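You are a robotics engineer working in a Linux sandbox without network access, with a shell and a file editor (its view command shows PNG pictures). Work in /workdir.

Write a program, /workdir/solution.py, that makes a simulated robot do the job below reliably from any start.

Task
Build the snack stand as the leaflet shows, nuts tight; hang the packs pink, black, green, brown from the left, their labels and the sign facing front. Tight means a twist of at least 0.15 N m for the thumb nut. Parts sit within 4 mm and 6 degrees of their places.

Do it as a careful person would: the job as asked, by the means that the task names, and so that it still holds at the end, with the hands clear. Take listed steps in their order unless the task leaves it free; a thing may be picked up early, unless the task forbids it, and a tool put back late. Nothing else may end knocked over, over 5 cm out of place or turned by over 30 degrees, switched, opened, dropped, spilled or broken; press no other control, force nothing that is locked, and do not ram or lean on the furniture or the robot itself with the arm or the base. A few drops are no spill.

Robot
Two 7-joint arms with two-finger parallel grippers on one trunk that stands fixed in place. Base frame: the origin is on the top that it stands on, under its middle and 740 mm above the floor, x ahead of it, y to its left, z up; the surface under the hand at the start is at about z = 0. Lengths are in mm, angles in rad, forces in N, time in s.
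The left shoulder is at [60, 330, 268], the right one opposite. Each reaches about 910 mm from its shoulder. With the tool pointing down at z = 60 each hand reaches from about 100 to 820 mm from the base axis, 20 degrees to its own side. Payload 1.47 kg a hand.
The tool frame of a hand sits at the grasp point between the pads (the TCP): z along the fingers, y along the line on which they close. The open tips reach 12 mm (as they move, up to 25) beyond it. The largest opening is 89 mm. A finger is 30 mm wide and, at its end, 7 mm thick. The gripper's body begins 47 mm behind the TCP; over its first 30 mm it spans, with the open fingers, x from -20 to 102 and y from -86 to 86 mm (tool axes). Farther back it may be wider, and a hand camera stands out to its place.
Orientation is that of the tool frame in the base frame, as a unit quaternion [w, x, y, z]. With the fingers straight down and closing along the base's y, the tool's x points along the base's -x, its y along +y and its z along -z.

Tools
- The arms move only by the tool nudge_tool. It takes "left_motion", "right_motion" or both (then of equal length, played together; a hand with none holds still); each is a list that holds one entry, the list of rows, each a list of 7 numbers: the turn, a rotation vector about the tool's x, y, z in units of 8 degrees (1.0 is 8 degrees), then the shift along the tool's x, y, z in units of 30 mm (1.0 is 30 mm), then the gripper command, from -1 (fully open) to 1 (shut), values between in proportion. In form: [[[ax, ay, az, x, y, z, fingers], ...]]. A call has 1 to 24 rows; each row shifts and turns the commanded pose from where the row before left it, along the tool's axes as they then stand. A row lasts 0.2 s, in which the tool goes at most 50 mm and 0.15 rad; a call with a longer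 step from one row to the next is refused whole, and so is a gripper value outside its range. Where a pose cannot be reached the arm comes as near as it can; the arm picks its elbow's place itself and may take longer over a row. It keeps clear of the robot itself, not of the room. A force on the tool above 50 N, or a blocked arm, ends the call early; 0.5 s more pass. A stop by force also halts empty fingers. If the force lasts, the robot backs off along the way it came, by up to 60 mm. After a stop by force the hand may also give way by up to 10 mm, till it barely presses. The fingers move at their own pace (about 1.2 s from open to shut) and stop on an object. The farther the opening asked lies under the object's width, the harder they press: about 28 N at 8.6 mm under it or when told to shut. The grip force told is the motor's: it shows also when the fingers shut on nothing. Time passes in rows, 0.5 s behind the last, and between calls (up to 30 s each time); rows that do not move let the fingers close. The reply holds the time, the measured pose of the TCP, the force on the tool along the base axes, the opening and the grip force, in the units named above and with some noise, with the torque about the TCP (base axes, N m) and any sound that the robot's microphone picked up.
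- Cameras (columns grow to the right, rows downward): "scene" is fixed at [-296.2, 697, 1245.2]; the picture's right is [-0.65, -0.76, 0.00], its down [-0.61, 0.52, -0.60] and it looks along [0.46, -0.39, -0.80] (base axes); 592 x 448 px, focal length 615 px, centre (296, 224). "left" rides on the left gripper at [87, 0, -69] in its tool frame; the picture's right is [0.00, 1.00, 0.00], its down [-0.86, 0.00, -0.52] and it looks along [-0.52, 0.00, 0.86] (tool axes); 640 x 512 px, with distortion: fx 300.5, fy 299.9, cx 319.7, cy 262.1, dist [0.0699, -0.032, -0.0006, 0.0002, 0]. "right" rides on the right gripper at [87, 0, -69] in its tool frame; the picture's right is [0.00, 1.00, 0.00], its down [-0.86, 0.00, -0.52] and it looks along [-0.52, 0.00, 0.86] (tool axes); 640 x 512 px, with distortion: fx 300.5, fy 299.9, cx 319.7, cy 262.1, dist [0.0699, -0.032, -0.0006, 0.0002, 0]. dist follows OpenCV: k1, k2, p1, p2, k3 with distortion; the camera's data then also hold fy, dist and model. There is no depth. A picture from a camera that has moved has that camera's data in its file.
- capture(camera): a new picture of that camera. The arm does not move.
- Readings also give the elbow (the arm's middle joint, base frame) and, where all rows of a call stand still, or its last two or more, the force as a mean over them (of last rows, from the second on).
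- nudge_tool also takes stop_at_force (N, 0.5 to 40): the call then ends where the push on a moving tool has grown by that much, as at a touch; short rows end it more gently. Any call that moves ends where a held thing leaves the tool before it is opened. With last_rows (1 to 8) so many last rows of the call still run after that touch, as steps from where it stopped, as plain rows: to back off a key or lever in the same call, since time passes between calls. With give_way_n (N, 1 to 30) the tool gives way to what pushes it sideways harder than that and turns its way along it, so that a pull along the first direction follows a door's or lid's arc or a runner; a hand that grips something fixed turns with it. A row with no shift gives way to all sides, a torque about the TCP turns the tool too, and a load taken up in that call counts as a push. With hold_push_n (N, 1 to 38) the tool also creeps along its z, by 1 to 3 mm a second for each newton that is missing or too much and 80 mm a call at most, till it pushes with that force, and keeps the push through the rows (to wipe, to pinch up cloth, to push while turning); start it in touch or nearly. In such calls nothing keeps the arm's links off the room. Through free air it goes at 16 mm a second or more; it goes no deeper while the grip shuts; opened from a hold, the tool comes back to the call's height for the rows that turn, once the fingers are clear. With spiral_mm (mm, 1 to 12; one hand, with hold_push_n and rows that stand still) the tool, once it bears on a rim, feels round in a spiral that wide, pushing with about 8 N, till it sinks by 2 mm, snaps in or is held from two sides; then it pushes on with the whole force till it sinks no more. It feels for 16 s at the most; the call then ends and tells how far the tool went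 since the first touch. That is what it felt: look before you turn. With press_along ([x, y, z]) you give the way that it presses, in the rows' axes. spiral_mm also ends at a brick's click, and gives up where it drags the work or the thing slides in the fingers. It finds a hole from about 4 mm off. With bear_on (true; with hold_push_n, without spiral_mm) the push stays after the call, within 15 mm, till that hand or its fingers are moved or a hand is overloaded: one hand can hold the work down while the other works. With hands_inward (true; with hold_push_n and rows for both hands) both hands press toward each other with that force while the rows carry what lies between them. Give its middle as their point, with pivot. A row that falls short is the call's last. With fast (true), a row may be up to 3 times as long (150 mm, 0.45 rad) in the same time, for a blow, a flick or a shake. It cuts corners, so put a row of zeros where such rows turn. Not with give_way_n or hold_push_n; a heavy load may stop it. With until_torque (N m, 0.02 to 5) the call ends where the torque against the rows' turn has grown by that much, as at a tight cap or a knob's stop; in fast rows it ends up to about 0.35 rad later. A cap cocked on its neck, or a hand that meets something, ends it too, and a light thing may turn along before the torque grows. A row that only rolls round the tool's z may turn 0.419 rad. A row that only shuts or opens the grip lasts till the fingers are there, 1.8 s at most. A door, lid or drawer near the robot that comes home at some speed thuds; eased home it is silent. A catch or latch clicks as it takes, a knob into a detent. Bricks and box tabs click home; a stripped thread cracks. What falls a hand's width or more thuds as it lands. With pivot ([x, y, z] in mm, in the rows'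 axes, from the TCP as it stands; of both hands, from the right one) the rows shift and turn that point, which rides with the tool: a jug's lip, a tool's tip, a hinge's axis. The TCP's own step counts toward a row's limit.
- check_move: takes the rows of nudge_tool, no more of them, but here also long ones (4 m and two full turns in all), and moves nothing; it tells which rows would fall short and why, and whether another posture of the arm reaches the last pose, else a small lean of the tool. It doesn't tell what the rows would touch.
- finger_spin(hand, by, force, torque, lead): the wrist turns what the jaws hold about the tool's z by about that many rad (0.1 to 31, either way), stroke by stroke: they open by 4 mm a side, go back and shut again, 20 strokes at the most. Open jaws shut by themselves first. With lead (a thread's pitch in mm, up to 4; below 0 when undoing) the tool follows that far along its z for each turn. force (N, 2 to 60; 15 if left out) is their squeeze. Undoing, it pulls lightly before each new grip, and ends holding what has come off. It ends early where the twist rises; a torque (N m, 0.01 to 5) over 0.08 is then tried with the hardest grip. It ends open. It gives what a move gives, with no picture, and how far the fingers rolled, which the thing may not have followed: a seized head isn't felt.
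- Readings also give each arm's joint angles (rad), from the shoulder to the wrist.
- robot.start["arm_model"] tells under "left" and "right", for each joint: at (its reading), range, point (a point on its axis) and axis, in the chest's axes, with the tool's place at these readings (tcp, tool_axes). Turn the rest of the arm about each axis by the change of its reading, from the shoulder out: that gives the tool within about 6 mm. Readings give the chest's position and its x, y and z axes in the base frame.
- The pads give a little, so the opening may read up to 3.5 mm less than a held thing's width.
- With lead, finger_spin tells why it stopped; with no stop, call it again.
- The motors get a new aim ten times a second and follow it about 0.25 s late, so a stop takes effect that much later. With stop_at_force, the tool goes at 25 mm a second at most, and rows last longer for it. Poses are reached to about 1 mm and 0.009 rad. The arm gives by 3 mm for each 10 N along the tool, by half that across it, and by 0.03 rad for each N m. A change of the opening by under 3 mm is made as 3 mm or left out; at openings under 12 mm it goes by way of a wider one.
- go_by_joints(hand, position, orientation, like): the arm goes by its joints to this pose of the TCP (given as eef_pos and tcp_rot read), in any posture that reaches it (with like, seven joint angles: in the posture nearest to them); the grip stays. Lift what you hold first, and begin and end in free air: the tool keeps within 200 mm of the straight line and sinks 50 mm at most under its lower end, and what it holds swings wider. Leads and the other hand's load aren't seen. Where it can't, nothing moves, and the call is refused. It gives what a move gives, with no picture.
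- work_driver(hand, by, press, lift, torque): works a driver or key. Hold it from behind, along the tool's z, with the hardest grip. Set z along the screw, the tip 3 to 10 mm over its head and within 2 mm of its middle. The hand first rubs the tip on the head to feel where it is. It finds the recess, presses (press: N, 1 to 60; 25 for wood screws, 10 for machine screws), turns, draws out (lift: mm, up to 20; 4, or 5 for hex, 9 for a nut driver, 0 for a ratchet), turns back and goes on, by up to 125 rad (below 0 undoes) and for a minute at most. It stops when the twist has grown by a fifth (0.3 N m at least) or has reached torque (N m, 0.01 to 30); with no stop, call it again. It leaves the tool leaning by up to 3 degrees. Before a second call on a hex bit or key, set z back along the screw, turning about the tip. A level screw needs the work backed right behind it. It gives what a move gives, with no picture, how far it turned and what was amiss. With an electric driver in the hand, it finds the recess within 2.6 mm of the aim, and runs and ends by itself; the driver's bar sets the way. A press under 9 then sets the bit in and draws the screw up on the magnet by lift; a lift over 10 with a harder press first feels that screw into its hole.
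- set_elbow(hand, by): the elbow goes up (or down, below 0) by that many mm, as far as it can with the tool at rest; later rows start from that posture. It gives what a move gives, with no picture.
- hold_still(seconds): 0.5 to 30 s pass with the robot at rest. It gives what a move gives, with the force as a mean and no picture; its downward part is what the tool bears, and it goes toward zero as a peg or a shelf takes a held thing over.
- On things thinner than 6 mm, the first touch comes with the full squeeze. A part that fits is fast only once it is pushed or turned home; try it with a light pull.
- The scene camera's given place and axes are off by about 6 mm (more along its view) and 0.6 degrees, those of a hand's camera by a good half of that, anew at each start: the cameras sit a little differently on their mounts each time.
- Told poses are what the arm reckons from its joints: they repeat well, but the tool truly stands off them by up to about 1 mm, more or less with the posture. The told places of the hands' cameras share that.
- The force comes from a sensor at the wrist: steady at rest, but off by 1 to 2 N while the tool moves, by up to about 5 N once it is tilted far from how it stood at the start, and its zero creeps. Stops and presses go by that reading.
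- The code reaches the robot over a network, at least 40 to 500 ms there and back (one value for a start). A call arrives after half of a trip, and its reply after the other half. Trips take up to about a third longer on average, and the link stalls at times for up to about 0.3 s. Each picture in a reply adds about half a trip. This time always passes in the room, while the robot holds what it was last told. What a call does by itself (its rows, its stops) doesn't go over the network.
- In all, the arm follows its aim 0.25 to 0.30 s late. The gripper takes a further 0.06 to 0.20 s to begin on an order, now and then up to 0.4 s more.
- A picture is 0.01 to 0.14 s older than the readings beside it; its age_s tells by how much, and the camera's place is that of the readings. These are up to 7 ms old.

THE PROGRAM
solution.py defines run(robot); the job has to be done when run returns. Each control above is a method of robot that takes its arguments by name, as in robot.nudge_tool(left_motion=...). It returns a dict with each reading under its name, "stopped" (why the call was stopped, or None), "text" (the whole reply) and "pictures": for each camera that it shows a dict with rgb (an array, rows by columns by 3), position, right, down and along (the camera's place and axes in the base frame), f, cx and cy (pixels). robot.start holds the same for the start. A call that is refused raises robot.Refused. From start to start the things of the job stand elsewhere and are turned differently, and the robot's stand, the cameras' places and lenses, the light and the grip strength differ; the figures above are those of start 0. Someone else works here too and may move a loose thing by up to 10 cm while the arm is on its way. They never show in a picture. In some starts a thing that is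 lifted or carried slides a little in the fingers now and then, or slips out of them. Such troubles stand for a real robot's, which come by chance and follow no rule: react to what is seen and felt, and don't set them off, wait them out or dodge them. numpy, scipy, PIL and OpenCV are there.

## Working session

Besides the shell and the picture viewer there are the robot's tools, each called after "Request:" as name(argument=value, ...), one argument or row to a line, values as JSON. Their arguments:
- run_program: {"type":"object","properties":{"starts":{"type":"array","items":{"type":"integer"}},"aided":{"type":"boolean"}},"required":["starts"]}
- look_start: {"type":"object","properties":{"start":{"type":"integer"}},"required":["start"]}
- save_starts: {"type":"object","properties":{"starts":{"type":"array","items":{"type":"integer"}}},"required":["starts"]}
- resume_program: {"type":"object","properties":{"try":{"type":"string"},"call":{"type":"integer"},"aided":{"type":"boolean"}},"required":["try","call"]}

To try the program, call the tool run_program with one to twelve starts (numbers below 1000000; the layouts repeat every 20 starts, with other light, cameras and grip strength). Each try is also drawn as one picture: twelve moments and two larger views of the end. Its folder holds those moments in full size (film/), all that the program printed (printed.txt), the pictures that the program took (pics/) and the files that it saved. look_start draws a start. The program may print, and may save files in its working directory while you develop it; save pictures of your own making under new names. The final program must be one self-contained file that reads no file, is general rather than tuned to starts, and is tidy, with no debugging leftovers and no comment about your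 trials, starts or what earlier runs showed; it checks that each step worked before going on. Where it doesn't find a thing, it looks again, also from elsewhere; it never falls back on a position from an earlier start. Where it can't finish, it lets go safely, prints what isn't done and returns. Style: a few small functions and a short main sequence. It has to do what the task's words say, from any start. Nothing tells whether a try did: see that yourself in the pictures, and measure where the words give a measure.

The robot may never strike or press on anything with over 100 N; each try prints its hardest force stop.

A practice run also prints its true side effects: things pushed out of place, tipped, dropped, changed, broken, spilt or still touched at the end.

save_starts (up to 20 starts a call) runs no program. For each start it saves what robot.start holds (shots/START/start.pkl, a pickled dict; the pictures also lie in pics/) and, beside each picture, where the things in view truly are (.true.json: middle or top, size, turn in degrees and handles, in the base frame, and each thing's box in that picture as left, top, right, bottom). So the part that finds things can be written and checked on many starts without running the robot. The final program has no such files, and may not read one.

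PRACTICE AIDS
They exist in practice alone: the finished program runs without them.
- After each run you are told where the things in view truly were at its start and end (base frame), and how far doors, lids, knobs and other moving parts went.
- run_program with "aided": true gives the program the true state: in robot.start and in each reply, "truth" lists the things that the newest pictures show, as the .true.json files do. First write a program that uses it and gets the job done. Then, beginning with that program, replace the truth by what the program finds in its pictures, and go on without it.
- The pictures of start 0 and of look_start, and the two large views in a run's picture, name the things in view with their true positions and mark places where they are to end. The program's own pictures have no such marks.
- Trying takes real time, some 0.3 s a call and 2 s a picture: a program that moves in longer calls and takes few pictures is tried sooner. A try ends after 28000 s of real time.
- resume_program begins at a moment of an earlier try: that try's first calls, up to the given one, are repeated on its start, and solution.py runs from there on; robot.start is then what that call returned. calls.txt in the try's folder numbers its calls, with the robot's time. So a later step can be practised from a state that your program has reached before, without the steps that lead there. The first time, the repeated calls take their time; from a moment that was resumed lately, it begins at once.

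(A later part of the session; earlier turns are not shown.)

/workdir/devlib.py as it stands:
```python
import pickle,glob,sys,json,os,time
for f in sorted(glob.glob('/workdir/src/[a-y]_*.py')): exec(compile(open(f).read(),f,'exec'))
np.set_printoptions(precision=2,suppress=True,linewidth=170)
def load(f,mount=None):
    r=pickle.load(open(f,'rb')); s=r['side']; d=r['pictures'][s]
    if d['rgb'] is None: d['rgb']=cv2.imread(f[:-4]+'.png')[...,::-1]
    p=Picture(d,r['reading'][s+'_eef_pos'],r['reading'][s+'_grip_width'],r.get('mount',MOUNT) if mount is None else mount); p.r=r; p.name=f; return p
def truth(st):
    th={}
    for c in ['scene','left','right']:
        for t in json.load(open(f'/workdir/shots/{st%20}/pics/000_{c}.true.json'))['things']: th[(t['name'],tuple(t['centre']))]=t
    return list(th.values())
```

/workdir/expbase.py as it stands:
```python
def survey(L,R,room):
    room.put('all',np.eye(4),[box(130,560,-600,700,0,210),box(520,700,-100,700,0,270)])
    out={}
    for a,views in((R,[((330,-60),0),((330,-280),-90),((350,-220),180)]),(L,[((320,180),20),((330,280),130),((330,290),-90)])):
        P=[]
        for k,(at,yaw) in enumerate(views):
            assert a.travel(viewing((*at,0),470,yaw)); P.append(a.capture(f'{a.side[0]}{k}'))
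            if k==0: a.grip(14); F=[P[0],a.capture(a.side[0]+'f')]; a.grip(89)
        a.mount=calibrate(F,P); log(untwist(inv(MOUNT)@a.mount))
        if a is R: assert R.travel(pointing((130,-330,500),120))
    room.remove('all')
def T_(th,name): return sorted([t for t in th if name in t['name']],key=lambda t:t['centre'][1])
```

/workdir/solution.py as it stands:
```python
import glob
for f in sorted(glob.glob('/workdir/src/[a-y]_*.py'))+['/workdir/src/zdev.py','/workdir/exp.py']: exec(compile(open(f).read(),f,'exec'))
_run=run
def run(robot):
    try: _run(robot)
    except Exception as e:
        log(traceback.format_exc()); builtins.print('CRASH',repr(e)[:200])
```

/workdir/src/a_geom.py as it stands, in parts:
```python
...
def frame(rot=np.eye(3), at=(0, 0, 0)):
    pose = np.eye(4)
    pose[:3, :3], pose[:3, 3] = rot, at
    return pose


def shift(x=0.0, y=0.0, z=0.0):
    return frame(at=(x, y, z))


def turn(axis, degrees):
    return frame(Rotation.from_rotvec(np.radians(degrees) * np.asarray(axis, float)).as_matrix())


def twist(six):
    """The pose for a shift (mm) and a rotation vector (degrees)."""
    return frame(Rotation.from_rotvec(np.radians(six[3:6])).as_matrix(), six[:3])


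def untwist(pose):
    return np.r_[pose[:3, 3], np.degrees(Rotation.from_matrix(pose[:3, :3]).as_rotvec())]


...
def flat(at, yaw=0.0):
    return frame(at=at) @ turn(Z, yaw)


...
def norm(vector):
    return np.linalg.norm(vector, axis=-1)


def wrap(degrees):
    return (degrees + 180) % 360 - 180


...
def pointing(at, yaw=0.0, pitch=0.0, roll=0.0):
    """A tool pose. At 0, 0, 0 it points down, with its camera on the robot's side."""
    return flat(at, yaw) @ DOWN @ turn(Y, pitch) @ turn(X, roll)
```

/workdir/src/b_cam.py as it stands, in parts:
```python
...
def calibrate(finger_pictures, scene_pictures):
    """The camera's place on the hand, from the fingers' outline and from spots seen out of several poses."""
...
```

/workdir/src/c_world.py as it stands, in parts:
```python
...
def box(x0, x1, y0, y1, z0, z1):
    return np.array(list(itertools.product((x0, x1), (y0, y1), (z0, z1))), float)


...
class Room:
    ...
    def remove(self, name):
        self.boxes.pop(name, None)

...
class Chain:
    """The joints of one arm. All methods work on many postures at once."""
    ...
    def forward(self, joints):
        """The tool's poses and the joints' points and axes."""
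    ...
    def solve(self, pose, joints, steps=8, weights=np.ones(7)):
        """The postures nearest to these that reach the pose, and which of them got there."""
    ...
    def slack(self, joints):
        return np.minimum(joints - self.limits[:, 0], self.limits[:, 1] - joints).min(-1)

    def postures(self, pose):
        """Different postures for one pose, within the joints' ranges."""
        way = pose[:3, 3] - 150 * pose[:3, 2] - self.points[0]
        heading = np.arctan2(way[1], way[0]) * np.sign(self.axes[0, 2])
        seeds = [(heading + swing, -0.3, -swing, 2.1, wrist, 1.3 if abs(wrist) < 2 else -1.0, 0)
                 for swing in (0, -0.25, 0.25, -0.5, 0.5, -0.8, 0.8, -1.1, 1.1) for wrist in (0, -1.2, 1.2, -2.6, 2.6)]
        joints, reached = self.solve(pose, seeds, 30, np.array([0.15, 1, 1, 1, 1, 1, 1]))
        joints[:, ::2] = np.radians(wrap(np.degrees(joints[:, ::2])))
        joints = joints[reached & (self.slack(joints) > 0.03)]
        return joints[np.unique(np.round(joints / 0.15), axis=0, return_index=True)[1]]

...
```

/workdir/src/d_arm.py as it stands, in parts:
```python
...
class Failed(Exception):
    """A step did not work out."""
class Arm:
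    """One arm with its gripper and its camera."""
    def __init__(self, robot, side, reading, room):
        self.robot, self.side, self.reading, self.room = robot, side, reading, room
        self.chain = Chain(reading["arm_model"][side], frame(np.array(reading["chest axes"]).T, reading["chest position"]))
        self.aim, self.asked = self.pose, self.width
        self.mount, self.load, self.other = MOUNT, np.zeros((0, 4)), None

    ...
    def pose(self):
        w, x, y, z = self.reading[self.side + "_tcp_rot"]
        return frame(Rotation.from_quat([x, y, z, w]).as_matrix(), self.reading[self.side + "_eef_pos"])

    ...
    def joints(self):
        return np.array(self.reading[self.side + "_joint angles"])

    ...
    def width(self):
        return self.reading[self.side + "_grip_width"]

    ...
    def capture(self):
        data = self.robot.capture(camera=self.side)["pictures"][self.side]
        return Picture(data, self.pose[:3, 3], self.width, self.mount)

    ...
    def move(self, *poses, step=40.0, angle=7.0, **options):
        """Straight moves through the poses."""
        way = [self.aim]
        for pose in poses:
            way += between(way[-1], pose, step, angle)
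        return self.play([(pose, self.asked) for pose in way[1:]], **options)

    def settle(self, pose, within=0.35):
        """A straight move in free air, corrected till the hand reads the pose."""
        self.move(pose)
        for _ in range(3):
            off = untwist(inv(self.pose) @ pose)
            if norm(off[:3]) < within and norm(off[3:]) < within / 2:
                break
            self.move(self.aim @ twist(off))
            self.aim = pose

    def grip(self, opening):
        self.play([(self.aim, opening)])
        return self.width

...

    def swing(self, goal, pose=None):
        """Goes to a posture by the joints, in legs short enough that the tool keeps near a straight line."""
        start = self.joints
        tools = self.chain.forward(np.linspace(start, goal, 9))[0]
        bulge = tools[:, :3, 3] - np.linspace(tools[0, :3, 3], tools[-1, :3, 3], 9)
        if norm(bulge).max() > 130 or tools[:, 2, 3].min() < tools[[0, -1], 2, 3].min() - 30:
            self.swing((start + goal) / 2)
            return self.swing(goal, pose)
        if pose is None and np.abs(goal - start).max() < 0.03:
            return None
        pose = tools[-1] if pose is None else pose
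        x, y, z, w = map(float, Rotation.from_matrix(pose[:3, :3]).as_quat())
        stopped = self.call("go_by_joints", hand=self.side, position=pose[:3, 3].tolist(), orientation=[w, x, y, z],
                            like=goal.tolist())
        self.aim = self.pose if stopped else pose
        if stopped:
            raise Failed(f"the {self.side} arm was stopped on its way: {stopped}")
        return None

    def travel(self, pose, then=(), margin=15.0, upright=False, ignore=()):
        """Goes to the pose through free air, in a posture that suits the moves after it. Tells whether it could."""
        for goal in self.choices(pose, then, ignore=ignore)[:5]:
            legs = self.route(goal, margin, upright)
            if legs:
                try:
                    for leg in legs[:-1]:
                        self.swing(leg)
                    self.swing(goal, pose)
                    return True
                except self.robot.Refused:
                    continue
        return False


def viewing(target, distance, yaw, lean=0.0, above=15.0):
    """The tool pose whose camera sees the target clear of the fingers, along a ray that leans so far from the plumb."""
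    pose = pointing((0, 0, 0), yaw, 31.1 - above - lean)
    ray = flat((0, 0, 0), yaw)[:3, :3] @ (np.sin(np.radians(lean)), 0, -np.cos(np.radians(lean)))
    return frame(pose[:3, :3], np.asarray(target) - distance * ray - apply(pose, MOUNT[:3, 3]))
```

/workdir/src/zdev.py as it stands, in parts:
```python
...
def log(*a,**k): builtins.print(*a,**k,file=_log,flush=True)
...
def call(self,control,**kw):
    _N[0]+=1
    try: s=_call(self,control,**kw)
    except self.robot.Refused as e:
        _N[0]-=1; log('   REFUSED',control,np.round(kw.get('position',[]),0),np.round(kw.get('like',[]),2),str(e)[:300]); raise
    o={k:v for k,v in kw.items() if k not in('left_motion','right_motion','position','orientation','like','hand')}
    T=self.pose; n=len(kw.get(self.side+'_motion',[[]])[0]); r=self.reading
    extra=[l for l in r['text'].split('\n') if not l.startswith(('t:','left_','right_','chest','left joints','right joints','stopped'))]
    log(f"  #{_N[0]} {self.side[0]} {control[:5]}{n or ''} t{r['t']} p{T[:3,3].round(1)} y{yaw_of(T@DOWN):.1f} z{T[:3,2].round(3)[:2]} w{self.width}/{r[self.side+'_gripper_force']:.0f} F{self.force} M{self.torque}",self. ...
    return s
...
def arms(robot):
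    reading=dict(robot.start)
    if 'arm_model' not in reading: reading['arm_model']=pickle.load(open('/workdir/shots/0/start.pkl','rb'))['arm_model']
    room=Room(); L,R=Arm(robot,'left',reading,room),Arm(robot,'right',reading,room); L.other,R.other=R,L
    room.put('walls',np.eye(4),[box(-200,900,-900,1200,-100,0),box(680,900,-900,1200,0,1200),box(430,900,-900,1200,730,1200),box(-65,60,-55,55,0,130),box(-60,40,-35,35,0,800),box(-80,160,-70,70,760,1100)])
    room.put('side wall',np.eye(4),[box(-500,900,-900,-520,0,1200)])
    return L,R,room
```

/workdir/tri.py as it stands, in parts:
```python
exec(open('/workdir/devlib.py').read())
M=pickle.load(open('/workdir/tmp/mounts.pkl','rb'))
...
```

```bash
cd /workdir; python3 - <<'EOF'
s=open('src/d_arm.py').read()
old=s[s.index('    def swing(self'):s.index('    def travel(self')]
new='''    def swing(self, goal, pose=None):
        """Goes to a posture by the joints, in legs short enough for the robot to accept them."""
        start = self.joints
        tools, span = self.chain.forward(np.linspace(start, goal, 9))[0], np.abs(goal - start).max()
        bulge = tools[:, :3, 3] - np.linspace(tools[0, :3, 3], tools[-1, :3, 3], 9)
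        if pose is None and span < 0.03:
            return
        if norm(bulge).max() < 130 and tools[:, 2, 3].min() > tools[[0, -1], 2, 3].min() - 30:
            end = tools[-1] if pose is None else pose
            x, y, z, w = map(float, Rotation.from_matrix(end[:3, :3]).as_quat())
            try:
                stopped = self.call("go_by_joints", hand=self.side, position=end[:3, 3].tolist(),
                                    orientation=[w, x, y, z], like=goal.tolist())
            except self.robot.Refused:
                if span < 0.25:
                    raise
            else:
                self.aim = self.pose if stopped else frame(self.pose[:3, :3], end[:3, 3])
                if stopped:
                    raise Failed(f"the {self.side} arm was stopped on its way: {stopped}")
                return
        self.swing((start + goal) / 2)
        self.swing(goal, pose)

'''
s=s.replace(old,new); open('src/d_arm.py','w').write(s)
s=open('src/zdev.py').read()
s=s.replace("self.joints.round(1) if control[0]=='g' else ''","(str(self.joints.round(1))+('' if np.abs(self.joints-kw['like']).max()<0.08 else ' UNLIKE '+str(np.round(kw['like'],1)))) if control[0]=='g' else ''")
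open('src/zdev.py','w').write(s)
EOF
cat > exp.py <<'EOF'
exec(open('/workdir/expbase.py').read())
def run(robot):
    L,R,room=arms(robot)
    room.put('low',np.eye(4),[box(100,560,-600,700,0,62),box(540,700,-100,700,0,270),box(390,440,270,380,0,200)])
    log('park',L.travel(pointing((130,330,500),-120)))
    def rep(tag):
        e=untwist(L.pose@inv(frame(L.aim[:3,:3],L.pose[:3,3])))[3:]; log(tag,(L.pose[:3,3]-L.aim[:3,3]).round(1),e.round(2))
    for at,yaw in(((300,200,300),-60),((300,100,350),0),((400,200,300),90)):
        P=pointing(at,yaw); L.travel(P); rep('arrive'); L.move(shift(z=-20)@P); rep('down'); L.move(shift(z=-40)@P@turn(X,0.3)); rep('turn');L.move(shift(z=-50)@P@turn(X,0.3)@turn(Y,0.2)); rep('turn');L.move(shift(z=-50)@P@turn(Z,0.2)); rep('turn')
    log('flip',L.travel(viewing((185,293,10),230,-90,25)))
    log('flip',L.travel(pointing((185,293,120),-90)))
EOF
```

```text
(no output)
```

Request:
resume_program(
  try="009_start105",
  call=46,
  aided=true,
)

```text
start 105: the program ran to its end; ended at 156 s after 63 calls; force stops 0; side effects: none; picture: runs/011_start105/film.png
truly, at the start (base frame, mm): stand base middle [228.0, 23.0, 18.0], turned -88.0 degrees; post middle [412.0, 357.0, 101.0], turned -90.0 degrees; post middle [412.0, 293.0, 101.0], turned -90.0 degrees; notched rail middle [362.0, -35.0, 29.0], turned -85.0 degrees; stand sign middle [419.0, -30.0, 50.0], turned -85.0 degrees; hook middle [256.0, 380.0, 9.0], turned 112.0 degrees; pink wafer hang pack middle [335.0, -338.0, 77.0], turned -85.0 degrees; hook middle [250.0, 293.0, 27.0], turned -90.0 degrees; spiral biscuit hang pack middle [211.0, -348.0, 77.0], turned -85.0 degrees; hook middle [325.0, 408.0, 30.0], turned -39.0 degrees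; green wafer hang pack middle [397.0, -332.0, 77.0], turned -85.0 degrees; hook middle [325.0, 293.0, 26.0], turned -90.0 degrees; chocolate wafer hang pack middle [274.0, -343.0, 77.0], turned -85.0 degrees; thumb nut middle [185.0, 357.0, 10.0], turned -90.0 degrees; thumb nut middle [185.0, 293.0, 10.0], turned -90.0 degrees; pouch tray middle [304.0, -340.0, 9.0], turned -85.0 degrees
truly, at the end (base frame, mm): stand base middle [228.0, 23.0, 18.0], turned -88.0 degrees; post middle [412.0, 357.0, 101.0], turned -90.0 degrees; post middle [412.0, 293.0, 101.0], turned -90.0 degrees; notched rail middle [362.0, -35.0, 29.0], turned -85.0 degrees; stand sign middle [419.0, -30.0, 50.0], turned -85.0 degrees; hook middle [256.0, 380.0, 9.0], turned 112.0 degrees; pink wafer hang pack middle [335.0, -338.0, 77.0], turned -85.0 degrees; hook middle [250.0, 293.0, 27.0], turned -90.0 degrees; spiral biscuit hang pack middle [211.0, -348.0, 77.0], turned -85.0 degrees; hook middle [325.0, 408.0, 30.0], turned -39.0 degrees; green wafer hang pack middle [397.0, -332.0, 77.0], turned -85.0 degrees; hook middle [325.0, 293.0, 26.0], turned -90.0 degrees; chocolate wafer hang pack middle [274.0, -343.0, 77.0], turned -85.0 degrees; thumb nut middle [185.0, 357.0, 10.0], turned -90.0 degrees; thumb nut middle [185.0, 293.0, 10.0], turned -90.0 degrees; parts board middle [300.0, 325.0, 15.0], turned -90.0 degrees
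```

```bash
cd /workdir; cat runs/011*/log.txt | grep -v nudge | sed -e 's/w[0-9.]*\/[0-9]* F.*M\[[^]]*\]//' | cut -c1-170 | head -70
```

```text
   REFUSED go_by_joints [130. 330. 500.] [ 0.77 -1.04 -0.1   1.88 -0.11  2.3   1.69] it found no way there; nothing moved
  #1 l go_by t88.5 p[251.  194.9 388.2] y-104.8 z[0.02 0.07]  [ 0.7 -0.8  0.   2.2 -0.1  1.7  2. ]   
  #2 l go_by t90.2 p[130.3 330.4 500.4] y-120.1 z[ 0. -0.]  [ 0.7 -1.  -0.1  1.9 -0.1  2.3  1.6]   
park True
  #3 l go_by t92.3 p[300.  199.9 299.6] y-60.0 z[-0.  0.]  [ 0.5 -0.7  0.   2.4  0.   1.4  2.6]   
arrive [ 0.  -0.1 -0.4] [0. 0. 0.]
down [-0.6  0.1 -0.2] [-0.06 -0.1  -0.1 ]
turn [-0.5  0.3 -0.3] [ 0.09 -0.36 -0.1 ]
turn [ 0.3 -0.1  0. ] [-0.02 -0.36 -0.1 ]
turn [ 0.3 -0.1  0.1] [-0.06 -0.1   0.1 ]
  #8 l go_by t103.1 p[300.3 100.2 349.5] y0.0 z[ 0. -0.]  [ 0.8 -0.5 -0.   2.2 -0.   1.5 -2.4]   
arrive [ 0.3  0.2 -0.5] [0. 0. 0.]
down [-0.2  0.   0.1] [-0.11  0.   -0.  ]
turn [ 0.1  0.1 -0.2] [0.3 0.  0. ]
turn [ 0.4  0.  -0.3] [ 0.19 -0.2   0.  ]
turn [ 0.3  0.1 -0.2] [-0.11  0.    0.2 ]
  #13 l go_by t109.5 p[400.5 200.  299.7] y90.0 z[-0. -0.]  [ 0.4 -0.4 -0.   2.2 -0.   1.3 -1.2]   
arrive [ 0.5  0.  -0.3] [0. 0. 0.]
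down [0.  0.4 0.7] [-0.08  0.08 -0.16]
turn [ 0.1 -0.1  0.2] [-0.08 -0.11 -0.16]
turn [-0.2  0.  -0.8] [ 0.2  -0.02 -0.16]
turn [-0.1  0.  -0.3] [ 0.08 -0.41  0.04]
  #18 l go_by t115.2 p[399.6 199.8 399.5] y89.8 z[0.01 0.  ]  [ 0.4 -0.4 -0.   1.9 -0.   1.6 -1.2]   
  #19 l go_by t118.0 p[527.9 361.  520.2] y-53.6 z[0.93 0.36]  [-0.2 -0.7  0.1  2.4 -1.6  0.2 -1.8]   
   REFUSED go_by_joints [185. 294. 163.] [-0.64 -0.68  0.33  2.82 -2.74 -1.07 -2.16] it found no way there; nothing moved
  #20 l go_by t120.0 p[441.4 279.7 300.9] y-73.2 z[ 0.81 -0.06]  [-0.4 -0.7  0.2  2.6 -2.2 -0.4 -2. ]   
   REFUSED go_by_joints [185. 294. 163.] [-0.64 -0.68  0.33  2.82 -2.74 -1.07 -2.16] it found no way there; nothing moved
  #21 l go_by t121.6 p[326.2 279.2 204.1] y-81.7 z[ 0.48 -0.14]  [-0.5 -0.7  0.3  2.7 -2.5 -0.7 -2.1]   
   REFUSED go_by_joints [185. 294. 163.] [-0.64 -0.68  0.33  2.82 -2.74 -1.07 -2.16] it found no way there; nothing moved
  #22 l go_by t123.1 p[256.8 285.6 175.2] y-86.1 z[ 0.25 -0.15]  [-0.5 -0.7  0.3  2.8 -2.6 -0.9 -2.1]   
   REFUSED go_by_joints [185. 294. 163.] [-0.64 -0.68  0.33  2.82 -2.74 -1.07 -2.16] it found no way there; nothing moved
   REFUSED go_by_joints [185. 294. 163.] [-0.67 -0.69  0.35  2.82 -2.73 -1.08 -2.19] it found no way there; nothing moved
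  #23 l go_by t126.4 p[362.6 106.7 445.2] y28.0 z[ 0.67 -0.73]  [-0.1 -0.7  0.   2.8 -1.3 -0.9 -1.7]   
  #24 l go_by t128.8 p[405.2 311.5 629.8] y71.1 z[ 0.85 -0.09]  [ 0.3 -0.8 -0.2  2.8  0.  -1.  -1.3]   
  #25 l go_by t131.4 p[408.6 475.4 383.6] y-101.5 z[0.85 0.45]  [ 0.7 -0.8 -0.3  2.8  1.4 -1.  -0.9]   
   REFUSED go_by_joints [185. 294. 163.] [ 1.19 -0.94 -0.62  2.83  2.71 -1.08 -0.62] it found no way there; nothing moved
  #26 l go_by t133.4 p[329.7 412.1 224.6] y-101.0 z[0.55 0.23]  [ 0.9 -0.9 -0.5  2.8  2.1 -1.  -0.8]   
   REFUSED go_by_joints [185. 294. 163.] [ 1.19 -0.94 -0.62  2.83  2.71 -1.08 -0.62] it found no way there; nothing moved
  #27 l go_by t135.1 p[263.7 353.6 177.6] y-97.3 z[0.3  0.04]  [ 1.  -0.9 -0.5  2.8  2.4 -1.  -0.7]   
   REFUSED go_by_joints [185. 294. 163.] [ 1.19 -0.94 -0.62  2.83  2.71 -1.08 -0.62] it found no way there; nothing moved
  #28 l go_by t136.6 p[225.7 322.4 166.3] y-93.9 z[ 0.16 -0.05]  [ 1.1 -0.9 -0.6  2.8  2.6 -1.  -0.7]   
   REFUSED go_by_joints [185. 294. 163.] [ 1.19 -0.94 -0.62  2.83  2.71 -1.08 -0.62] it found no way there; nothing moved
  #29 l go_by t139.4 p[388.2 501.1 426.5] y-112.5 z[0.82 0.56]  [ 0.5 -0.9 -0.2  2.8  1.3 -1.  -1.1]   
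  #30 l go_by t141.9 p[367.7 311.6 644.8] y83.7 z[ 0.78 -0.07]  [ 0.1 -0.8 -0.   2.8 -0.1 -1.1 -1.5]   
  #31 l go_by t144.4 p[354.6 123.9 411.8] y-17.0 z[ 0.69 -0.71]  [-0.4 -0.8  0.2  2.8 -1.3 -1.1 -2. ]   
   REFUSED go_by_joints [185. 294. 163.] [-0.9  -0.76  0.48  2.84 -2.64 -1.14 -2.37] it found no way there; nothing moved
  #32 l go_by t146.3 p[295.3 173.2 248.6] y-75.2 z[ 0.44 -0.55]  [-0.6 -0.8  0.3  2.8 -2.  -1.1 -2.1]   
   REFUSED go_by_joints [185. 294. 163.] [-0.9  -0.76  0.48  2.84 -2.64 -1.14 -2.37] it found no way there; nothing moved
   REFUSED go_by_joints [246. 229. 192.] [-0.74 -0.76  0.38  2.84 -2.33 -1.11 -2.25] it found no way there; nothing moved
  #33 l go_by t148.1 p[272.4 199.3 217.8] y-79.0 z[ 0.35 -0.47]  [-0.6 -0.7  0.3  2.8 -2.2 -1.1 -2.2]   
   REFUSED go_by_joints [246. 229. 192.] [-0.74 -0.76  0.38  2.84 -2.33 -1.11 -2.25] it found no way there; nothing moved
   REFUSED go_by_joints [185. 294. 163.] [-0.95 -0.78  0.5   2.85 -2.62 -1.16 -2.41] it found no way there; nothing moved
   REFUSED go_by_joints [233. 246. 183.] [-0.78 -0.76  0.4   2.84 -2.4  -1.11 -2.29] it found no way there; nothing moved
flip False
   REFUSED go_by_joints [185. 293. 120.] [-0.49 -0.61  0.49  2.87 -2.77 -0.86 -1.89] it found no way there; nothing moved
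   REFUSED go_by_joints [221. 237. 155.] [-0.55 -0.68  0.4   2.85 -2.48 -0.96 -2.03] it found no way there; nothing moved
  #34 l go_by t150.7 p[245.6 215.  182.8] y-79.7 z[ 0.23 -0.37]  [-0.6 -0.7  0.3  2.8 -2.3 -1.  -2.1]   
  #35 l go_by t151.8 p[220.5 236.8 154.7] y-81.5 z[ 0.13 -0.26]  [-0.5 -0.7  0.4  2.8 -2.5 -1.  -2. ]   
   REFUSED go_by_joints [185. 293. 120.] [-0.49 -0.61  0.49  2.87 -2.77 -0.86 -1.89] it found no way there; nothing moved
   REFUSED go_by_joints [200. 264. 134.] [-0.51 -0.64  0.44  2.86 -2.63 -0.91 -1.95] it found no way there; nothing moved
   REFUSED go_by_joints [185. 293. 120.] [-0.72 -0.71  0.62  2.89 -2.65 -0.93 -2.11] it found no way there; nothing moved
   REFUSED go_by_joints [185. 293. 120.] [-0.77 -0.74  0.65  2.89 -2.62 -0.94 -2.16] it found no way there; nothing moved
   REFUSED go_by_joints [204. 264. 135.] [-0.65 -0.7   0.51  2.87 -2.56 -0.95 -2.08] it found no way there; nothing moved
   REFUSED go_by_joints [185. 293. 120.] [-0.46 -0.6   0.48  2.86 -2.79 -0.86 -1.86] it found no way there; nothing moved
   REFUSED go_by_joints [200. 264. 134.] [-0.49 -0.63  0.43  2.86 -2.64 -0.91 -1.93] it found no way there; nothing moved
   REFUSED go_by_joints [185. 293. 120.] [-0.2  -0.54  0.32  2.85 -2.92 -0.82 -1.65] it found no way there; nothing moved
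  #36 l go_by t155.3 p[194.8 262.6 133.8] y-85.0 z[ 0.03 -0.13]  [-0.4 -0.6  0.4  2.8 -2.7 -0.9 -1.8]   
   REFUSED go_by_joints [185. 293. 120.] [-0.2  -0.54  0.32  2.85 -2.92 -0.82 -1.65] it found no way there; nothing moved
flip False
```

```bash
cd /workdir
python3 - <<'EOF'
s=open('src/d_arm.py').read()
s=s.replace("self.aim = self.pose if stopped else frame(self.pose[:3, :3], end[:3, 3])","self.aim = self.pose if stopped else end")
old=s[s.index('    def settle(self'):s.index('    def grip(self')]
s=s.replace(old,'')
open('src/d_arm.py','w').write(s)
s=open('src/c_world.py').read()
s=s.replace("""        seeds = [(heading + swing, -0.3, -swing, 2.1, wrist, 1.3 if abs(wrist) < 2 else -1.0, 0)
                 for swing in (0, -0.25, 0.25, -0.5, 0.5, -0.8, 0.8, -1.1, 1.1) for wrist in (0, -1.2, 1.2, -2.6, 2.6)]""","""        seeds = [(heading + swing, -0.3, -swing, 2.1, wrist, 1.3, 0)
                 for swing in (0, -0.25, 0.25, -0.5, 0.5, -0.8, 0.8, -1.1, 1.1) for wrist in (0, -1.2, 1.2)]""")
s=s.replace("joints = joints[reached & (self.slack(joints) > 0.03)]","joints = joints[reached & (self.slack(joints) > 0.03) & (np.abs(joints[:, 4]) < 2.2) & (joints[:, 5] > 0)]")
open('src/c_world.py','w').write(s)
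s=open('expbase.py').read()
s=s[:s.index('def survey')]+'''def survey(L,R,room):
    room.put('all',np.eye(4),[box(130,560,-600,700,0,210),box(520,700,-100,700,0,270)])
    for a,views in((L,[((320,170),20),((330,280),130),((330,290),-90)]),(R,[((330,-60),0),((330,-280),-90),((350,-220),180)])):
        P=[]
        for k,(at,yaw) in enumerate(views):
            assert a.travel(viewing((*at,0),470,yaw)),(a.side,k); P.append(a.capture(f'{a.side[0]}{k}'))
            if k==0: a.grip(14); F=[P[0],a.capture(a.side[0]+'f')]; a.grip(89)
        a.mount=calibrate(F,P); log(untwist(inv(MOUNT)@a.mount))
        park(a)
    room.remove('all')
def park(a):
    s=1 if a.side=='left' else -1
    assert a.travel(pointing((170,330*s,490),-120*s)),'park'
'''+s[s.index('def T_'):]
open('expbase.py','w').write(s)
EOF
cat > dry.py <<'EOF'
# kinematic dry run of solution.py: python3 dry.py starts...
import sys,os,pickle,json,runpy,time,builtins
exec(open('/workdir/devlib.py').read())
class Refused(Exception): pass
class Fake:
    Refused=Refused
    def __init__(s,st):
        s.st=st; s.start=pickle.load(open(f'/workdir/shots/{st%20}/start.pkl','rb')); s.start['truth']=truth(st); s.r={k:v for k,v in s.start.items()}; s.r['stopped']=None; s.r['text']=''
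        s.ch={h:Chain(s.start['arm_model'][h],frame(np.array(s.start['chest axes']).T,s.start['chest position'])) for h in('left','right')}
    def put(s,h,q):
        T=s.ch[h].forward(np.array(q)[None])[0][0]; x,y,z,w=Rotation.from_matrix(T[:3,:3]).as_quat()
        s.r.update({h+'_eef_pos':T[:3,3].tolist(),h+'_tcp_rot':[w,x,y,z],h+'_joint angles':list(q)}); s.r['t']+=1; return dict(s.r)
    def go_by_joints(s,hand,position,orientation,like): return s.put(hand,like)
    def nudge_tool(s,**k):
        for h in('left','right'):
            if h+'_motion' in k:
                q=np.array(s.r[h+'_joint angles'])[None]; T=s.ch[h].forward(q)[0][0]
                for r in k[h+'_motion'][0]:
                    T=T@twist(np.r_[np.array(r[3:6])*30,np.array(r[:3])*8]); q,ok=s.ch[h].solve(T,q); s.r[h+'_grip_width']=round((1-r[6])/2*89,1)
                s.put(h,q[0])
        return dict(s.r)
    def capture(s,camera): return {'pictures':{camera:dict(s.start['pictures'][camera])},'truth':s.start['truth']}
os.makedirs('/tmp/dry',exist_ok=True); os.chdir('/tmp/dry')
for st in map(int,sys.argv[1:]):
    t=time.time(); g=runpy.run_path('/workdir/solution.py'); g=g['run'].__globals__; g['calibrate']=lambda *a:MOUNT
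    print(st,end=' '); g['run'](Fake(st)); print([l.strip() for l in open('log.txt') if l.startswith('few')],round(time.time()-t,1))
EOF
cat > exp.py <<'EOF'
exec(open('/workdir/expbase.py').read())
import json
def run(robot):
    L,R,room=arms(robot)
    seen={}
    cap=Arm.capture
    def capture(self,name=None):
        p=cap(self,name)
        for t in p.truth or []: seen[(t['name'],tuple(t['centre']))]=t
        return p
    Arm.capture=capture
    survey(L,R,room)
    th=list(seen.values()); json.dump(th,open('truth.json','w'))
    for k,t in enumerate(th):
        s=np.array(t['size'])/2+3
        if t['name'] in('hook','thumb nut'): continue
        room.put(str(k),flat(t['centre'],t['yaw']),[box(-s[0],s[0],-s[1],s[1],-s[2],s[2])])
    room.put('low',np.eye(4),[box(100,560,-600,700,0,62),box(540,700,-100,700,0,270)])
    def look(a,at,dist,yaws,n,lean,name):
        got=[]
        for yaw in yaws:
            if len(got)<n and all(abs(wrap(yaw-y))>=80 for y in got) and a.travel(viewing(at,dist,yaw,lean)):
                a.capture(f'{name}_{len(got)}'); got.append(yaw)
        if len(got)<n: log('few views',name,got)
    posts=T_(th,'post'); mid=np.mean([t['centre'] for t in posts],0)+(0,0,80)
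    look(L,mid,200,(0,-90,90,45,-45),2,25,'posts')
    for k,t in enumerate(T_(th,'hook')): look(L,t['centre'],230,(-90,90,0,180,-135,135,-45,45),2,25,f'hook{k}')
    for k,t in enumerate(T_(th,'nut')): look(L,t['centre'],230,(-135,135,180,-90,90,0),2,35,f'nut{k}')
    b=T_(th,'stand base')[0]; r=T_(th,'notched')[0]
    look(L,(np.array(b['centre'])+r['centre'])/2+(0,170,0),270,(-90,0,-45),1,10,'endl')
    park(L)
    packs=np.mean([t['centre'] for t in T_(th,'pack')],0)+(0,0,55)
    room.put('side wall',np.eye(4),[box(-500,900,-900,min(-520,packs[1]-200),0,1200)])
    look(R,(np.array(b['centre'])+r['centre'])/2+(0,-170,0),290,(90,0,45),1,10,'endr')
    look(R,packs,260,(180,150,-150),1,45,'packsa'); look(R,packs,260,(0,30,-30,60),1,40,'packsb'); look(R,packs,260,(90,-90),1,20,'packsc')
EOF
python3 dry.py 0 1 2 3 4 7 8 9 14 17 18 2>&1 | cut -c1-250
```

```text
0 [] 3.6
1 [] 2.6
2 ['few views hook0 [0]'] 2.7
3 [] 2.6
4 [] 2.5
7 ['few views hook0 []'] 2.4
8 [] 2.9
9 ['few views hook2 [0]'] 2.9
14 [] 2.6
17 ['few views hook3 []'] 2.6
18 [] 2.9
```

Request:
run_program(
  starts=[100,101,102,103,104,109,114,117],
  aided=true,
)

```text
start 100: the program ran to its end; ended at 104 s after 76 calls; force stops 0; side effects: none; picture: runs/012_start100/film.png
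truly, at the start (base frame, mm): stand base middle [226.0, -6.0, 18.0], turned -98.0 degrees; post middle [417.0, 370.0, 101.0], turned -93.0 degrees; post middle [414.0, 306.0, 101.0], turned -93.0 degrees; notched rail middle [393.0, -31.0, 29.0], turned -95.0 degrees; stand sign middle [450.0, -36.0, 50.0], turned -95.0 degrees; hook middle [255.0, 378.0, 27.0], turned -93.0 degrees; pink wafer hang pack middle [325.0, -324.0, 77.0], turned -85.0 degrees; hook middle [340.0, 254.0, 30.0], turned -175.0 degrees; spiral biscuit hang pack middle [201.0, -335.0, 77.0], turned -85.0 degrees; hook middle [324.0, 371.0, 20.0], turned -159.0 degrees; green wafer hang pack middle [387.0, -319.0, 77.0], turned -85.0 degrees; hook middle [379.0, 285.0, 20.0], turned 2.0 degrees; chocolate wafer hang pack middle [264.0, -329.0, 77.0], turned -85.0 degrees; thumb nut middle [157.0, 397.0, 6.0], turned 179.0 degrees; thumb nut middle [230.0, 251.0, 6.0], turned -19.0 degrees; rail rest middle [414.0, -33.0, 13.0], turned -95.0 degrees
truly, at the end (base frame, mm): stand base middle [226.0, -6.0, 18.0], turned -98.0 degrees; post middle [417.0, 370.0, 101.0], turned -93.0 degrees; post middle [414.0, 306.0, 101.0], turned -93.0 degrees; notched rail middle [393.0, -31.0, 29.0], turned -95.0 degrees; stand sign middle [450.0, -36.0, 50.0], turned -95.0 degrees; hook middle [255.0, 378.0, 27.0], turned -93.0 degrees; pink wafer hang pack middle [325.0, -324.0, 77.0], turned -85.0 degrees; hook middle [340.0, 254.0, 30.0], turned -175.0 degrees; spiral biscuit hang pack middle [201.0, -335.0, 77.0], turned -85.0 degrees; hook middle [324.0, 371.0, 20.0], turned -159.0 degrees; green wafer hang pack middle [387.0, -319.0, 77.0], turned -85.0 degrees; hook middle [379.0, 285.0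, 20.0], turned 2.0 degrees; chocolate wafer hang pack middle [264.0, -329.0, 77.0], turned -85.0 degrees; thumb nut middle [157.0, 397.0, 6.0], turned 179.0 degrees; thumb nut middle [230.0, 251.0, 6.0], turned -19.0 degrees; pouch tray middle [294.0, -327.0, 9.0], turned -85.0 degrees

start 101: the program ran to its end; ended at 123 s after 64 calls; force stops 0; side effects: none; picture: runs/012_start101/film.png
truly, at the start (base frame, mm): stand base middle [234.0, -68.0, 18.0], turned -88.0 degrees; post middle [419.0, 322.0, 101.0], turned -86.0 degrees; post middle [423.0, 258.0, 101.0], turned -86.0 degrees; notched rail middle [356.0, -54.0, 29.0], turned 92.0 degrees; stand sign middle [431.0, -30.0, 50.0], turned -86.0 degrees; hook middle [256.0, 312.0, 27.0], turned -86.0 degrees; pink wafer hang pack middle [306.0, -396.0, 77.0], turned -100.0 degrees; hook middle [260.0, 248.0, 27.0], turned -86.0 degrees; spiral biscuit hang pack middle [184.0, -375.0, 77.0], turned -100.0 degrees; hook middle [366.0, 368.0, 30.0], turned 12.0 degrees; green wafer hang pack middle [367.0, -407.0, 77.0], turned -100.0 degrees; hook middle [394.0, 174.0, 16.0], turned 9.0 degrees; chocolate wafer hang pack middle [245.0, -386.0, 77.0], turned -100.0 degrees; thumb nut middle [192.0, 308.0, 10.0], turned -86.0 degrees; thumb nut middle [196.0, 244.0, 10.0], turned -86.0 degrees; rail rest middle [395.0, -33.0, 13.0], turned -86.0 degrees
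truly, at the end (base frame, mm): stand base middle [234.0, -68.0, 18.0], turned -88.0 degrees; post middle [419.0, 322.0, 101.0], turned -86.0 degrees; post middle [423.0, 258.0, 101.0], turned -86.0 degrees; notched rail middle [356.0, -54.0, 29.0], turned 92.0 degrees; stand sign middle [431.0, -30.0, 50.0], turned -86.0 degrees; hook middle [256.0, 312.0, 27.0], turned -86.0 degrees; pink wafer hang pack middle [306.0, -396.0, 77.0], turned -100.0 degrees; hook middle [260.0, 248.0, 27.0], turned -86.0 degrees; spiral biscuit hang pack middle [184.0, -375.0, 77.0], turned -100.0 degrees; hook middle [366.0, 368.0, 30.0], turned 12.0 degrees; green wafer hang pack middle [367.0, -407.0, 77.0], turned -100.0 degrees; hook middle [394.0, 174.0, 16.0], turned 9.0 degrees; chocolate wafer hang pack middle [245.0, -386.0, 77.0], turned -100.0 degrees; thumb nut middle [192.0, 308.0, 10.0], turned -86.0 degrees; thumb nut middle [196.0, 244.0, 10.0], turned -86.0 degrees; pouch tray middle [276.0, -391.0, 9.0], turned -100.0 degrees

start 102: the program ran to its end; ended at 123 s after 64 calls; force stops 0; side effects: none; picture: runs/012_start102/film.png
truly, at the start (base frame, mm): stand base middle [281.0, -133.0, 18.0], turned -88.0 degrees; post middle [462.0, 207.0, 101.0], turned -90.0 degrees; post middle [462.0, 143.0, 101.0], turned -90.0 degrees; notched rail middle [414.0, -183.0, 29.0], turned -95.0 degrees; stand sign middle [472.0, -188.0, 50.0], turned -95.0 degrees; hook middle [415.0, 250.0, 16.0], turned -86.0 degrees; pink wafer hang pack middle [350.0, -496.0, 77.0], turned -88.0 degrees; hook middle [300.0, 143.0, 26.0], turned -90.0 degrees; spiral biscuit hang pack middle [226.0, -500.0, 77.0], turned -88.0 degrees; hook middle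 [375.0, 142.0, 26.0], turned -89.0 degrees; green wafer hang pack middle [412.0, -494.0, 77.0], turned -88.0 degrees; hook middle [502.0, 127.0, 16.0], turned 158.0 degrees; chocolate wafer hang pack middle [289.0, -498.0, 77.0], turned -88.0 degrees; thumb nut middle [294.0, 180.0, 10.0], turned -90.0 degrees; thumb nut middle [235.0, 143.0, 10.0], turned -90.0 degrees; pouch tray middle [319.0, -497.0, 9.0], turned -88.0 degrees
truly, at the end (base frame, mm): stand base middle [281.0, -133.0, 18.0], turned -88.0 degrees; post middle [462.0, 207.0, 101.0], turned -90.0 degrees; post middle [462.0, 143.0, 101.0], turned -90.0 degrees; notched rail middle [414.0, -183.0, 29.0], turned -95.0 degrees; stand sign middle [472.0, -188.0, 50.0], turned -95.0 degrees; hook middle [415.0, 250.0, 16.0], turned -86.0 degrees; pink wafer hang pack middle [350.0, -496.0, 77.0], turned -88.0 degrees; hook middle [300.0, 143.0, 26.0], turned -90.0 degrees; spiral biscuit hang pack middle [226.0, -500.0, 77.0], turned -88.0 degrees; hook middle [375.0, 142.0, 26.0], turned -89.0 degrees; green wafer hang pack middle [412.0, -494.0, 77.0], turned -88.0 degrees; hook middle [502.0, 127.0, 16.0], turned 158.0 degrees; chocolate wafer hang pack middle [289.0, -498.0, 77.0], turned -88.0 degrees; thumb nut middle [294.0, 180.0, 10.0], turned -90.0 degrees; thumb nut middle [235.0, 143.0, 10.0], turned -90.0 degrees; pouch tray middle [319.0, -497.0, 9.0], turned -88.0 degrees

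start 103: the program ran to its end; ended at 122 s after 59 calls; force stops 0; side effects: none; picture: runs/012_start103/film.png
truly, at the start (base frame, mm): stand base middle [285.0, -51.0, 18.0], turned -88.0 degrees; post middle [465.0, 329.0, 101.0], turned -83.0 degrees; post middle [473.0, 265.0, 101.0], turned -83.0 degrees; notched rail middle [428.0, -34.0, 29.0], turned -89.0 degrees; stand sign middle [485.0, -33.0, 50.0], turned -89.0 degrees; hook middle [202.0, 369.0, 9.0], turned 160.0 degrees; pink wafer hang pack middle [342.0, -372.0, 77.0], turned -77.0 degrees; hook middle [311.0, 246.0, 27.0], turned -83.0 degrees; spiral biscuit hang pack middle [221.0, -400.0, 77.0], turned -77.0 degrees; hook middle [378.0, 318.0, 26.0], turned -83.0 degrees; green wafer hang pack middle [403.0, -358.0, 77.0], turned -77.0 degrees; hook middle [386.0, 255.0, 26.0], turned -83.0 degrees; chocolate wafer hang pack middle [282.0, -386.0, 77.0], turned -77.0 degrees; thumb nut middle [240.0, 301.0, 10.0], turned -83.0 degrees; thumb nut middle [247.0, 238.0, 10.0], turned -83.0 degrees; pouch tray middle [312.0, -379.0, 9.0], turned -77.0 degrees
truly, at the end (base frame, mm): stand base middle [285.0, -51.0, 18.0], turned -88.0 degrees; post middle [465.0, 329.0, 101.0], turned -83.0 degrees; post middle [473.0, 265.0, 101.0], turned -83.0 degrees; notched rail middle [428.0, -34.0, 29.0], turned -89.0 degrees; stand sign middle [485.0, -33.0, 50.0], turned -89.0 degrees; hook middle [202.0, 369.0, 9.0], turned 160.0 degrees; pink wafer hang pack middle [342.0, -372.0, 77.0], turned -77.0 degrees; hook middle [311.0, 246.0, 27.0], turned -83.0 degrees; spiral biscuit hang pack middle [221.0, -400.0, 77.0], turned -77.0 degrees; hook middle [378.0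, 318.0, 26.0], turned -83.0 degrees; green wafer hang pack middle [403.0, -358.0, 77.0], turned -77.0 degrees; hook middle [386.0, 255.0, 26.0], turned -83.0 degrees; chocolate wafer hang pack middle [282.0, -386.0, 77.0], turned -77.0 degrees; thumb nut middle [240.0, 301.0, 10.0], turned -83.0 degrees; thumb nut middle [247.0, 238.0, 10.0], turned -83.0 degrees; pouch tray middle [312.0, -379.0, 9.0], turned -77.0 degrees

start 104: the program ran to its end; ended at 116 s after 59 calls; force stops 0; side effects: none; picture: runs/012_start104/film.png
truly, at the start (base frame, mm): stand base middle [281.0, -69.0, 18.0], turned -97.0 degrees; post middle [475.0, 305.0, 101.0], turned -93.0 degrees; post middle [472.0, 241.0, 101.0], turned -93.0 degrees; notched rail middle [427.0, -83.0, 29.0], turned -90.0 degrees; stand sign middle [485.0, -83.0, 50.0], turned -90.0 degrees; hook middle [394.0, 334.0, 24.0], turned -38.0 degrees; pink wafer hang pack middle [376.0, -386.0, 77.0], turned -89.0 degrees; hook middle [355.0, 175.0, 9.0], turned 11.0 degrees; spiral biscuit hang pack middle [251.0, -388.0, 77.0], turned -89.0 degrees; hook middle [257.0, 275.0, 20.0], turned -93.0 degrees; green wafer hang pack middle [438.0, -386.0, 77.0], turned -89.0 degrees; hook middle [384.0, 246.0, 26.0], turned -93.0 degrees; chocolate wafer hang pack middle [314.0, -387.0, 77.0], turned -89.0 degrees; thumb nut middle [239.0, 318.0, 10.0], turned 54.0 degrees; thumb nut middle [249.0, 222.0, 10.0], turned 161.0 degrees; pouch tray middle [345.0, -387.0, 9.0], turned -89.0 degrees
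truly, at the end (base frame, mm): stand base middle [281.0, -69.0, 18.0], turned -97.0 degrees; post middle [475.0, 305.0, 101.0], turned -93.0 degrees; post middle [472.0, 241.0, 101.0], turned -93.0 degrees; notched rail middle [427.0, -83.0, 29.0], turned -90.0 degrees; stand sign middle [485.0, -83.0, 50.0], turned -90.0 degrees; hook middle [394.0, 334.0, 24.0], turned -38.0 degrees; pink wafer hang pack middle [376.0, -386.0, 77.0], turned -89.0 degrees; hook middle [355.0, 175.0, 9.0], turned 11.0 degrees; spiral biscuit hang pack middle [251.0, -388.0, 77.0], turned -89.0 degrees; hook middle [257.0, 275.0, 20.0], turned -93.0 degrees; green wafer hang pack middle [438.0, -386.0, 77.0], turned -89.0 degrees; hook middle [384.0, 246.0, 26.0], turned -93.0 degrees; chocolate wafer hang pack middle [314.0, -387.0, 77.0], turned -89.0 degrees; thumb nut middle [239.0, 318.0, 10.0], turned 54.0 degrees; thumb nut middle [249.0, 222.0, 10.0], turned 161.0 degrees; pouch tray middle [345.0, -387.0, 9.0], turned -89.0 degrees

start 109: the program ran to its end; ended at 118 s after 61 calls; force stops 0; side effects: none; picture: runs/012_start109/film.png
truly, at the start (base frame, mm): stand base middle [244.0, -26.0, 18.0], turned -91.0 degrees; post middle [442.0, 338.0, 101.0], turned -96.0 degrees; post middle [435.0, 274.0, 101.0], turned -96.0 degrees; notched rail middle [372.0, -6.0, 29.0], turned -88.0 degrees; stand sign middle [429.0, -4.0, 50.0], turned -88.0 degrees; hook middle [281.0, 358.0, 20.0], turned 28.0 degrees; pink wafer hang pack middle [330.0, -363.0, 77.0], turned -99.0 degrees; hook middle [273.0, 291.0, 27.0], turned -96.0 degrees; spiral biscuit hang pack middle [207.0, -344.0, 77.0], turned -99.0 degrees; hook middle [401.0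, 317.0, 13.0], turned -109.0 degrees; green wafer hang pack middle [391.0, -373.0, 77.0], turned -99.0 degrees; hook middle [348.0, 283.0, 26.0], turned -98.0 degrees; chocolate wafer hang pack middle [269.0, -353.0, 77.0], turned -99.0 degrees; thumb nut middle [190.0, 392.0, 8.0], turned 120.0 degrees; thumb nut middle [226.0, 254.0, 8.0], turned 44.0 degrees; pouch tray middle [300.0, -358.0, 9.0], turned -99.0 degrees
truly, at the end (base frame, mm): stand base middle [244.0, -26.0, 18.0], turned -91.0 degrees; post middle [442.0, 338.0, 101.0], turned -96.0 degrees; post middle [435.0, 274.0, 101.0], turned -96.0 degrees; notched rail middle [372.0, -6.0, 29.0], turned -88.0 degrees; stand sign middle [429.0, -4.0, 50.0], turned -88.0 degrees; hook middle [281.0, 358.0, 20.0], turned 28.0 degrees; pink wafer hang pack middle [330.0, -363.0, 77.0], turned -99.0 degrees; hook middle [273.0, 291.0, 27.0], turned -96.0 degrees; spiral biscuit hang pack middle [207.0, -344.0, 77.0], turned -99.0 degrees; hook middle [401.0, 317.0, 13.0], turned -109.0 degrees; green wafer hang pack middle [391.0, -373.0, 77.0], turned -99.0 degrees; hook middle [348.0, 283.0, 26.0], turned -98.0 degrees; chocolate wafer hang pack middle [269.0, -353.0, 77.0], turned -99.0 degrees; thumb nut middle [190.0, 392.0, 8.0], turned 120.0 degrees; thumb nut middle [226.0, 254.0, 8.0], turned 44.0 degrees; pouch tray middle [300.0, -358.0, 9.0], turned -99.0 degrees

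start 114: the program ran to its end; ended at 116 s after 69 calls; force stops 0; side effects: none; picture: runs/012_start114/film.png
truly, at the start (base frame, mm): stand base middle [249.0, -86.0, 18.0], turned 93.0 degrees; post middle [413.0, 307.0, 101.0], turned -90.0 degrees; post middle [413.0, 243.0, 101.0], turned -90.0 degrees; notched rail middle [374.0, -31.0, 29.0], turned -92.0 degrees; stand sign middle [431.0, -33.0, 50.0], turned -92.0 degrees; hook middle [241.0, 336.0, 20.0], turned 128.0 degrees; pink wafer hang pack middle [308.0, -419.0, 77.0], turned -104.0 degrees; hook middle [269.0, 201.0, 16.0], turned -91.0 degrees; spiral biscuit hang pack middle [188.0, -388.0, 77.0], turned -104.0 degrees; hook middle [312.0, 367.0, 9.0], turned -165.0 degrees; green wafer hang pack middle [368.0, -435.0, 77.0], turned -104.0 degrees; hook middle [325.0, 243.0, 26.0], turned -90.0 degrees; chocolate wafer hang pack middle [249.0, -404.0, 77.0], turned -104.0 degrees; thumb nut middle [185.0, 307.0, 10.0], turned -90.0 degrees; thumb nut middle [185.0, 243.0, 10.0], turned -90.0 degrees; pouch tray middle [278.0, -411.0, 9.0], turned -104.0 degrees
truly, at the end (base frame, mm): stand base middle [249.0, -86.0, 18.0], turned 93.0 degrees; post middle [413.0, 307.0, 101.0], turned -90.0 degrees; post middle [413.0, 243.0, 101.0], turned -90.0 degrees; notched rail middle [374.0, -31.0, 29.0], turned -92.0 degrees; stand sign middle [431.0, -33.0, 50.0], turned -92.0 degrees; hook middle [241.0, 336.0, 20.0], turned 128.0 degrees; pink wafer hang pack middle [308.0, -419.0, 77.0], turned -104.0 degrees; hook middle [269.0, 201.0, 16.0], turned -91.0 degrees; spiral biscuit hang pack middle [188.0, -388.0, 77.0], turned -104.0 degrees; hook middle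 [312.0, 367.0, 9.0], turned -165.0 degrees; green wafer hang pack middle [368.0, -435.0, 77.0], turned -104.0 degrees; hook middle [325.0, 243.0, 26.0], turned -90.0 degrees; chocolate wafer hang pack middle [249.0, -404.0, 77.0], turned -104.0 degrees; thumb nut middle [185.0, 307.0, 10.0], turned -90.0 degrees; thumb nut middle [185.0, 243.0, 10.0], turned -90.0 degrees; pouch tray middle [278.0, -411.0, 9.0], turned -104.0 degrees

start 117: the program ran to its end; ended at 106 s after 57 calls; force stops 0; side effects: none; picture: runs/012_start117/film.png
truly, at the start (base frame, mm): stand base middle [274.0, -76.0, 18.0], turned -94.0 degrees; post middle [465.0, 300.0, 101.0], turned -91.0 degrees; post middle [464.0, 236.0, 101.0], turned -91.0 degrees; notched rail middle [401.0, -92.0, 29.0], turned 86.0 degrees; stand sign middle [488.0, -58.0, 50.0], turned -91.0 degrees; hook middle [407.0, 215.0, 23.0], turned 178.0 degrees; pink wafer hang pack middle [364.0, -394.0, 77.0], turned -97.0 degrees; hook middle [301.0, 239.0, 27.0], turned -91.0 degrees; spiral biscuit hang pack middle [241.0, -380.0, 77.0], turned -97.0 degrees; hook middle [377.0, 302.0, 26.0], turned -91.0 degrees; green wafer hang pack middle [425.0, -402.0, 77.0], turned -97.0 degrees; hook middle [484.0, 341.0, 16.0], turned 86.0 degrees; chocolate wafer hang pack middle [303.0, -387.0, 77.0], turned -97.0 degrees; thumb nut middle [209.0, 293.0, 8.0], turned 19.0 degrees; thumb nut middle [237.0, 240.0, 10.0], turned -91.0 degrees; rail rest middle [452.0, -57.0, 13.0], turned -91.0 degrees
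truly, at the end (base frame, mm): stand base middle [274.0, -76.0, 18.0], turned -94.0 degrees; post middle [465.0, 300.0, 101.0], turned -91.0 degrees; post middle [464.0, 236.0, 101.0], turned -91.0 degrees; notched rail middle [401.0, -92.0, 29.0], turned 86.0 degrees; stand sign middle [488.0, -58.0, 50.0], turned -91.0 degrees; hook middle [407.0, 215.0, 23.0], turned 178.0 degrees; pink wafer hang pack middle [364.0, -394.0, 77.0], turned -97.0 degrees; hook middle [301.0, 239.0, 27.0], turned -91.0 degrees; spiral biscuit hang pack middle [241.0, -380.0, 77.0], turned -97.0 degrees; hook middle [377.0, 302.0, 26.0], turned -91.0 degrees; green wafer hang pack middle [425.0, -402.0, 77.0], turned -97.0 degrees; hook middle [484.0, 341.0, 16.0], turned 86.0 degrees; chocolate wafer hang pack middle [303.0, -387.0, 77.0], turned -97.0 degrees; thumb nut middle [209.0, 293.0, 8.0], turned 19.0 degrees; thumb nut middle [237.0, 240.0, 10.0], turned -91.0 degrees; pouch tray middle [333.0, -391.0, 9.0], turned -97.0 degrees
```

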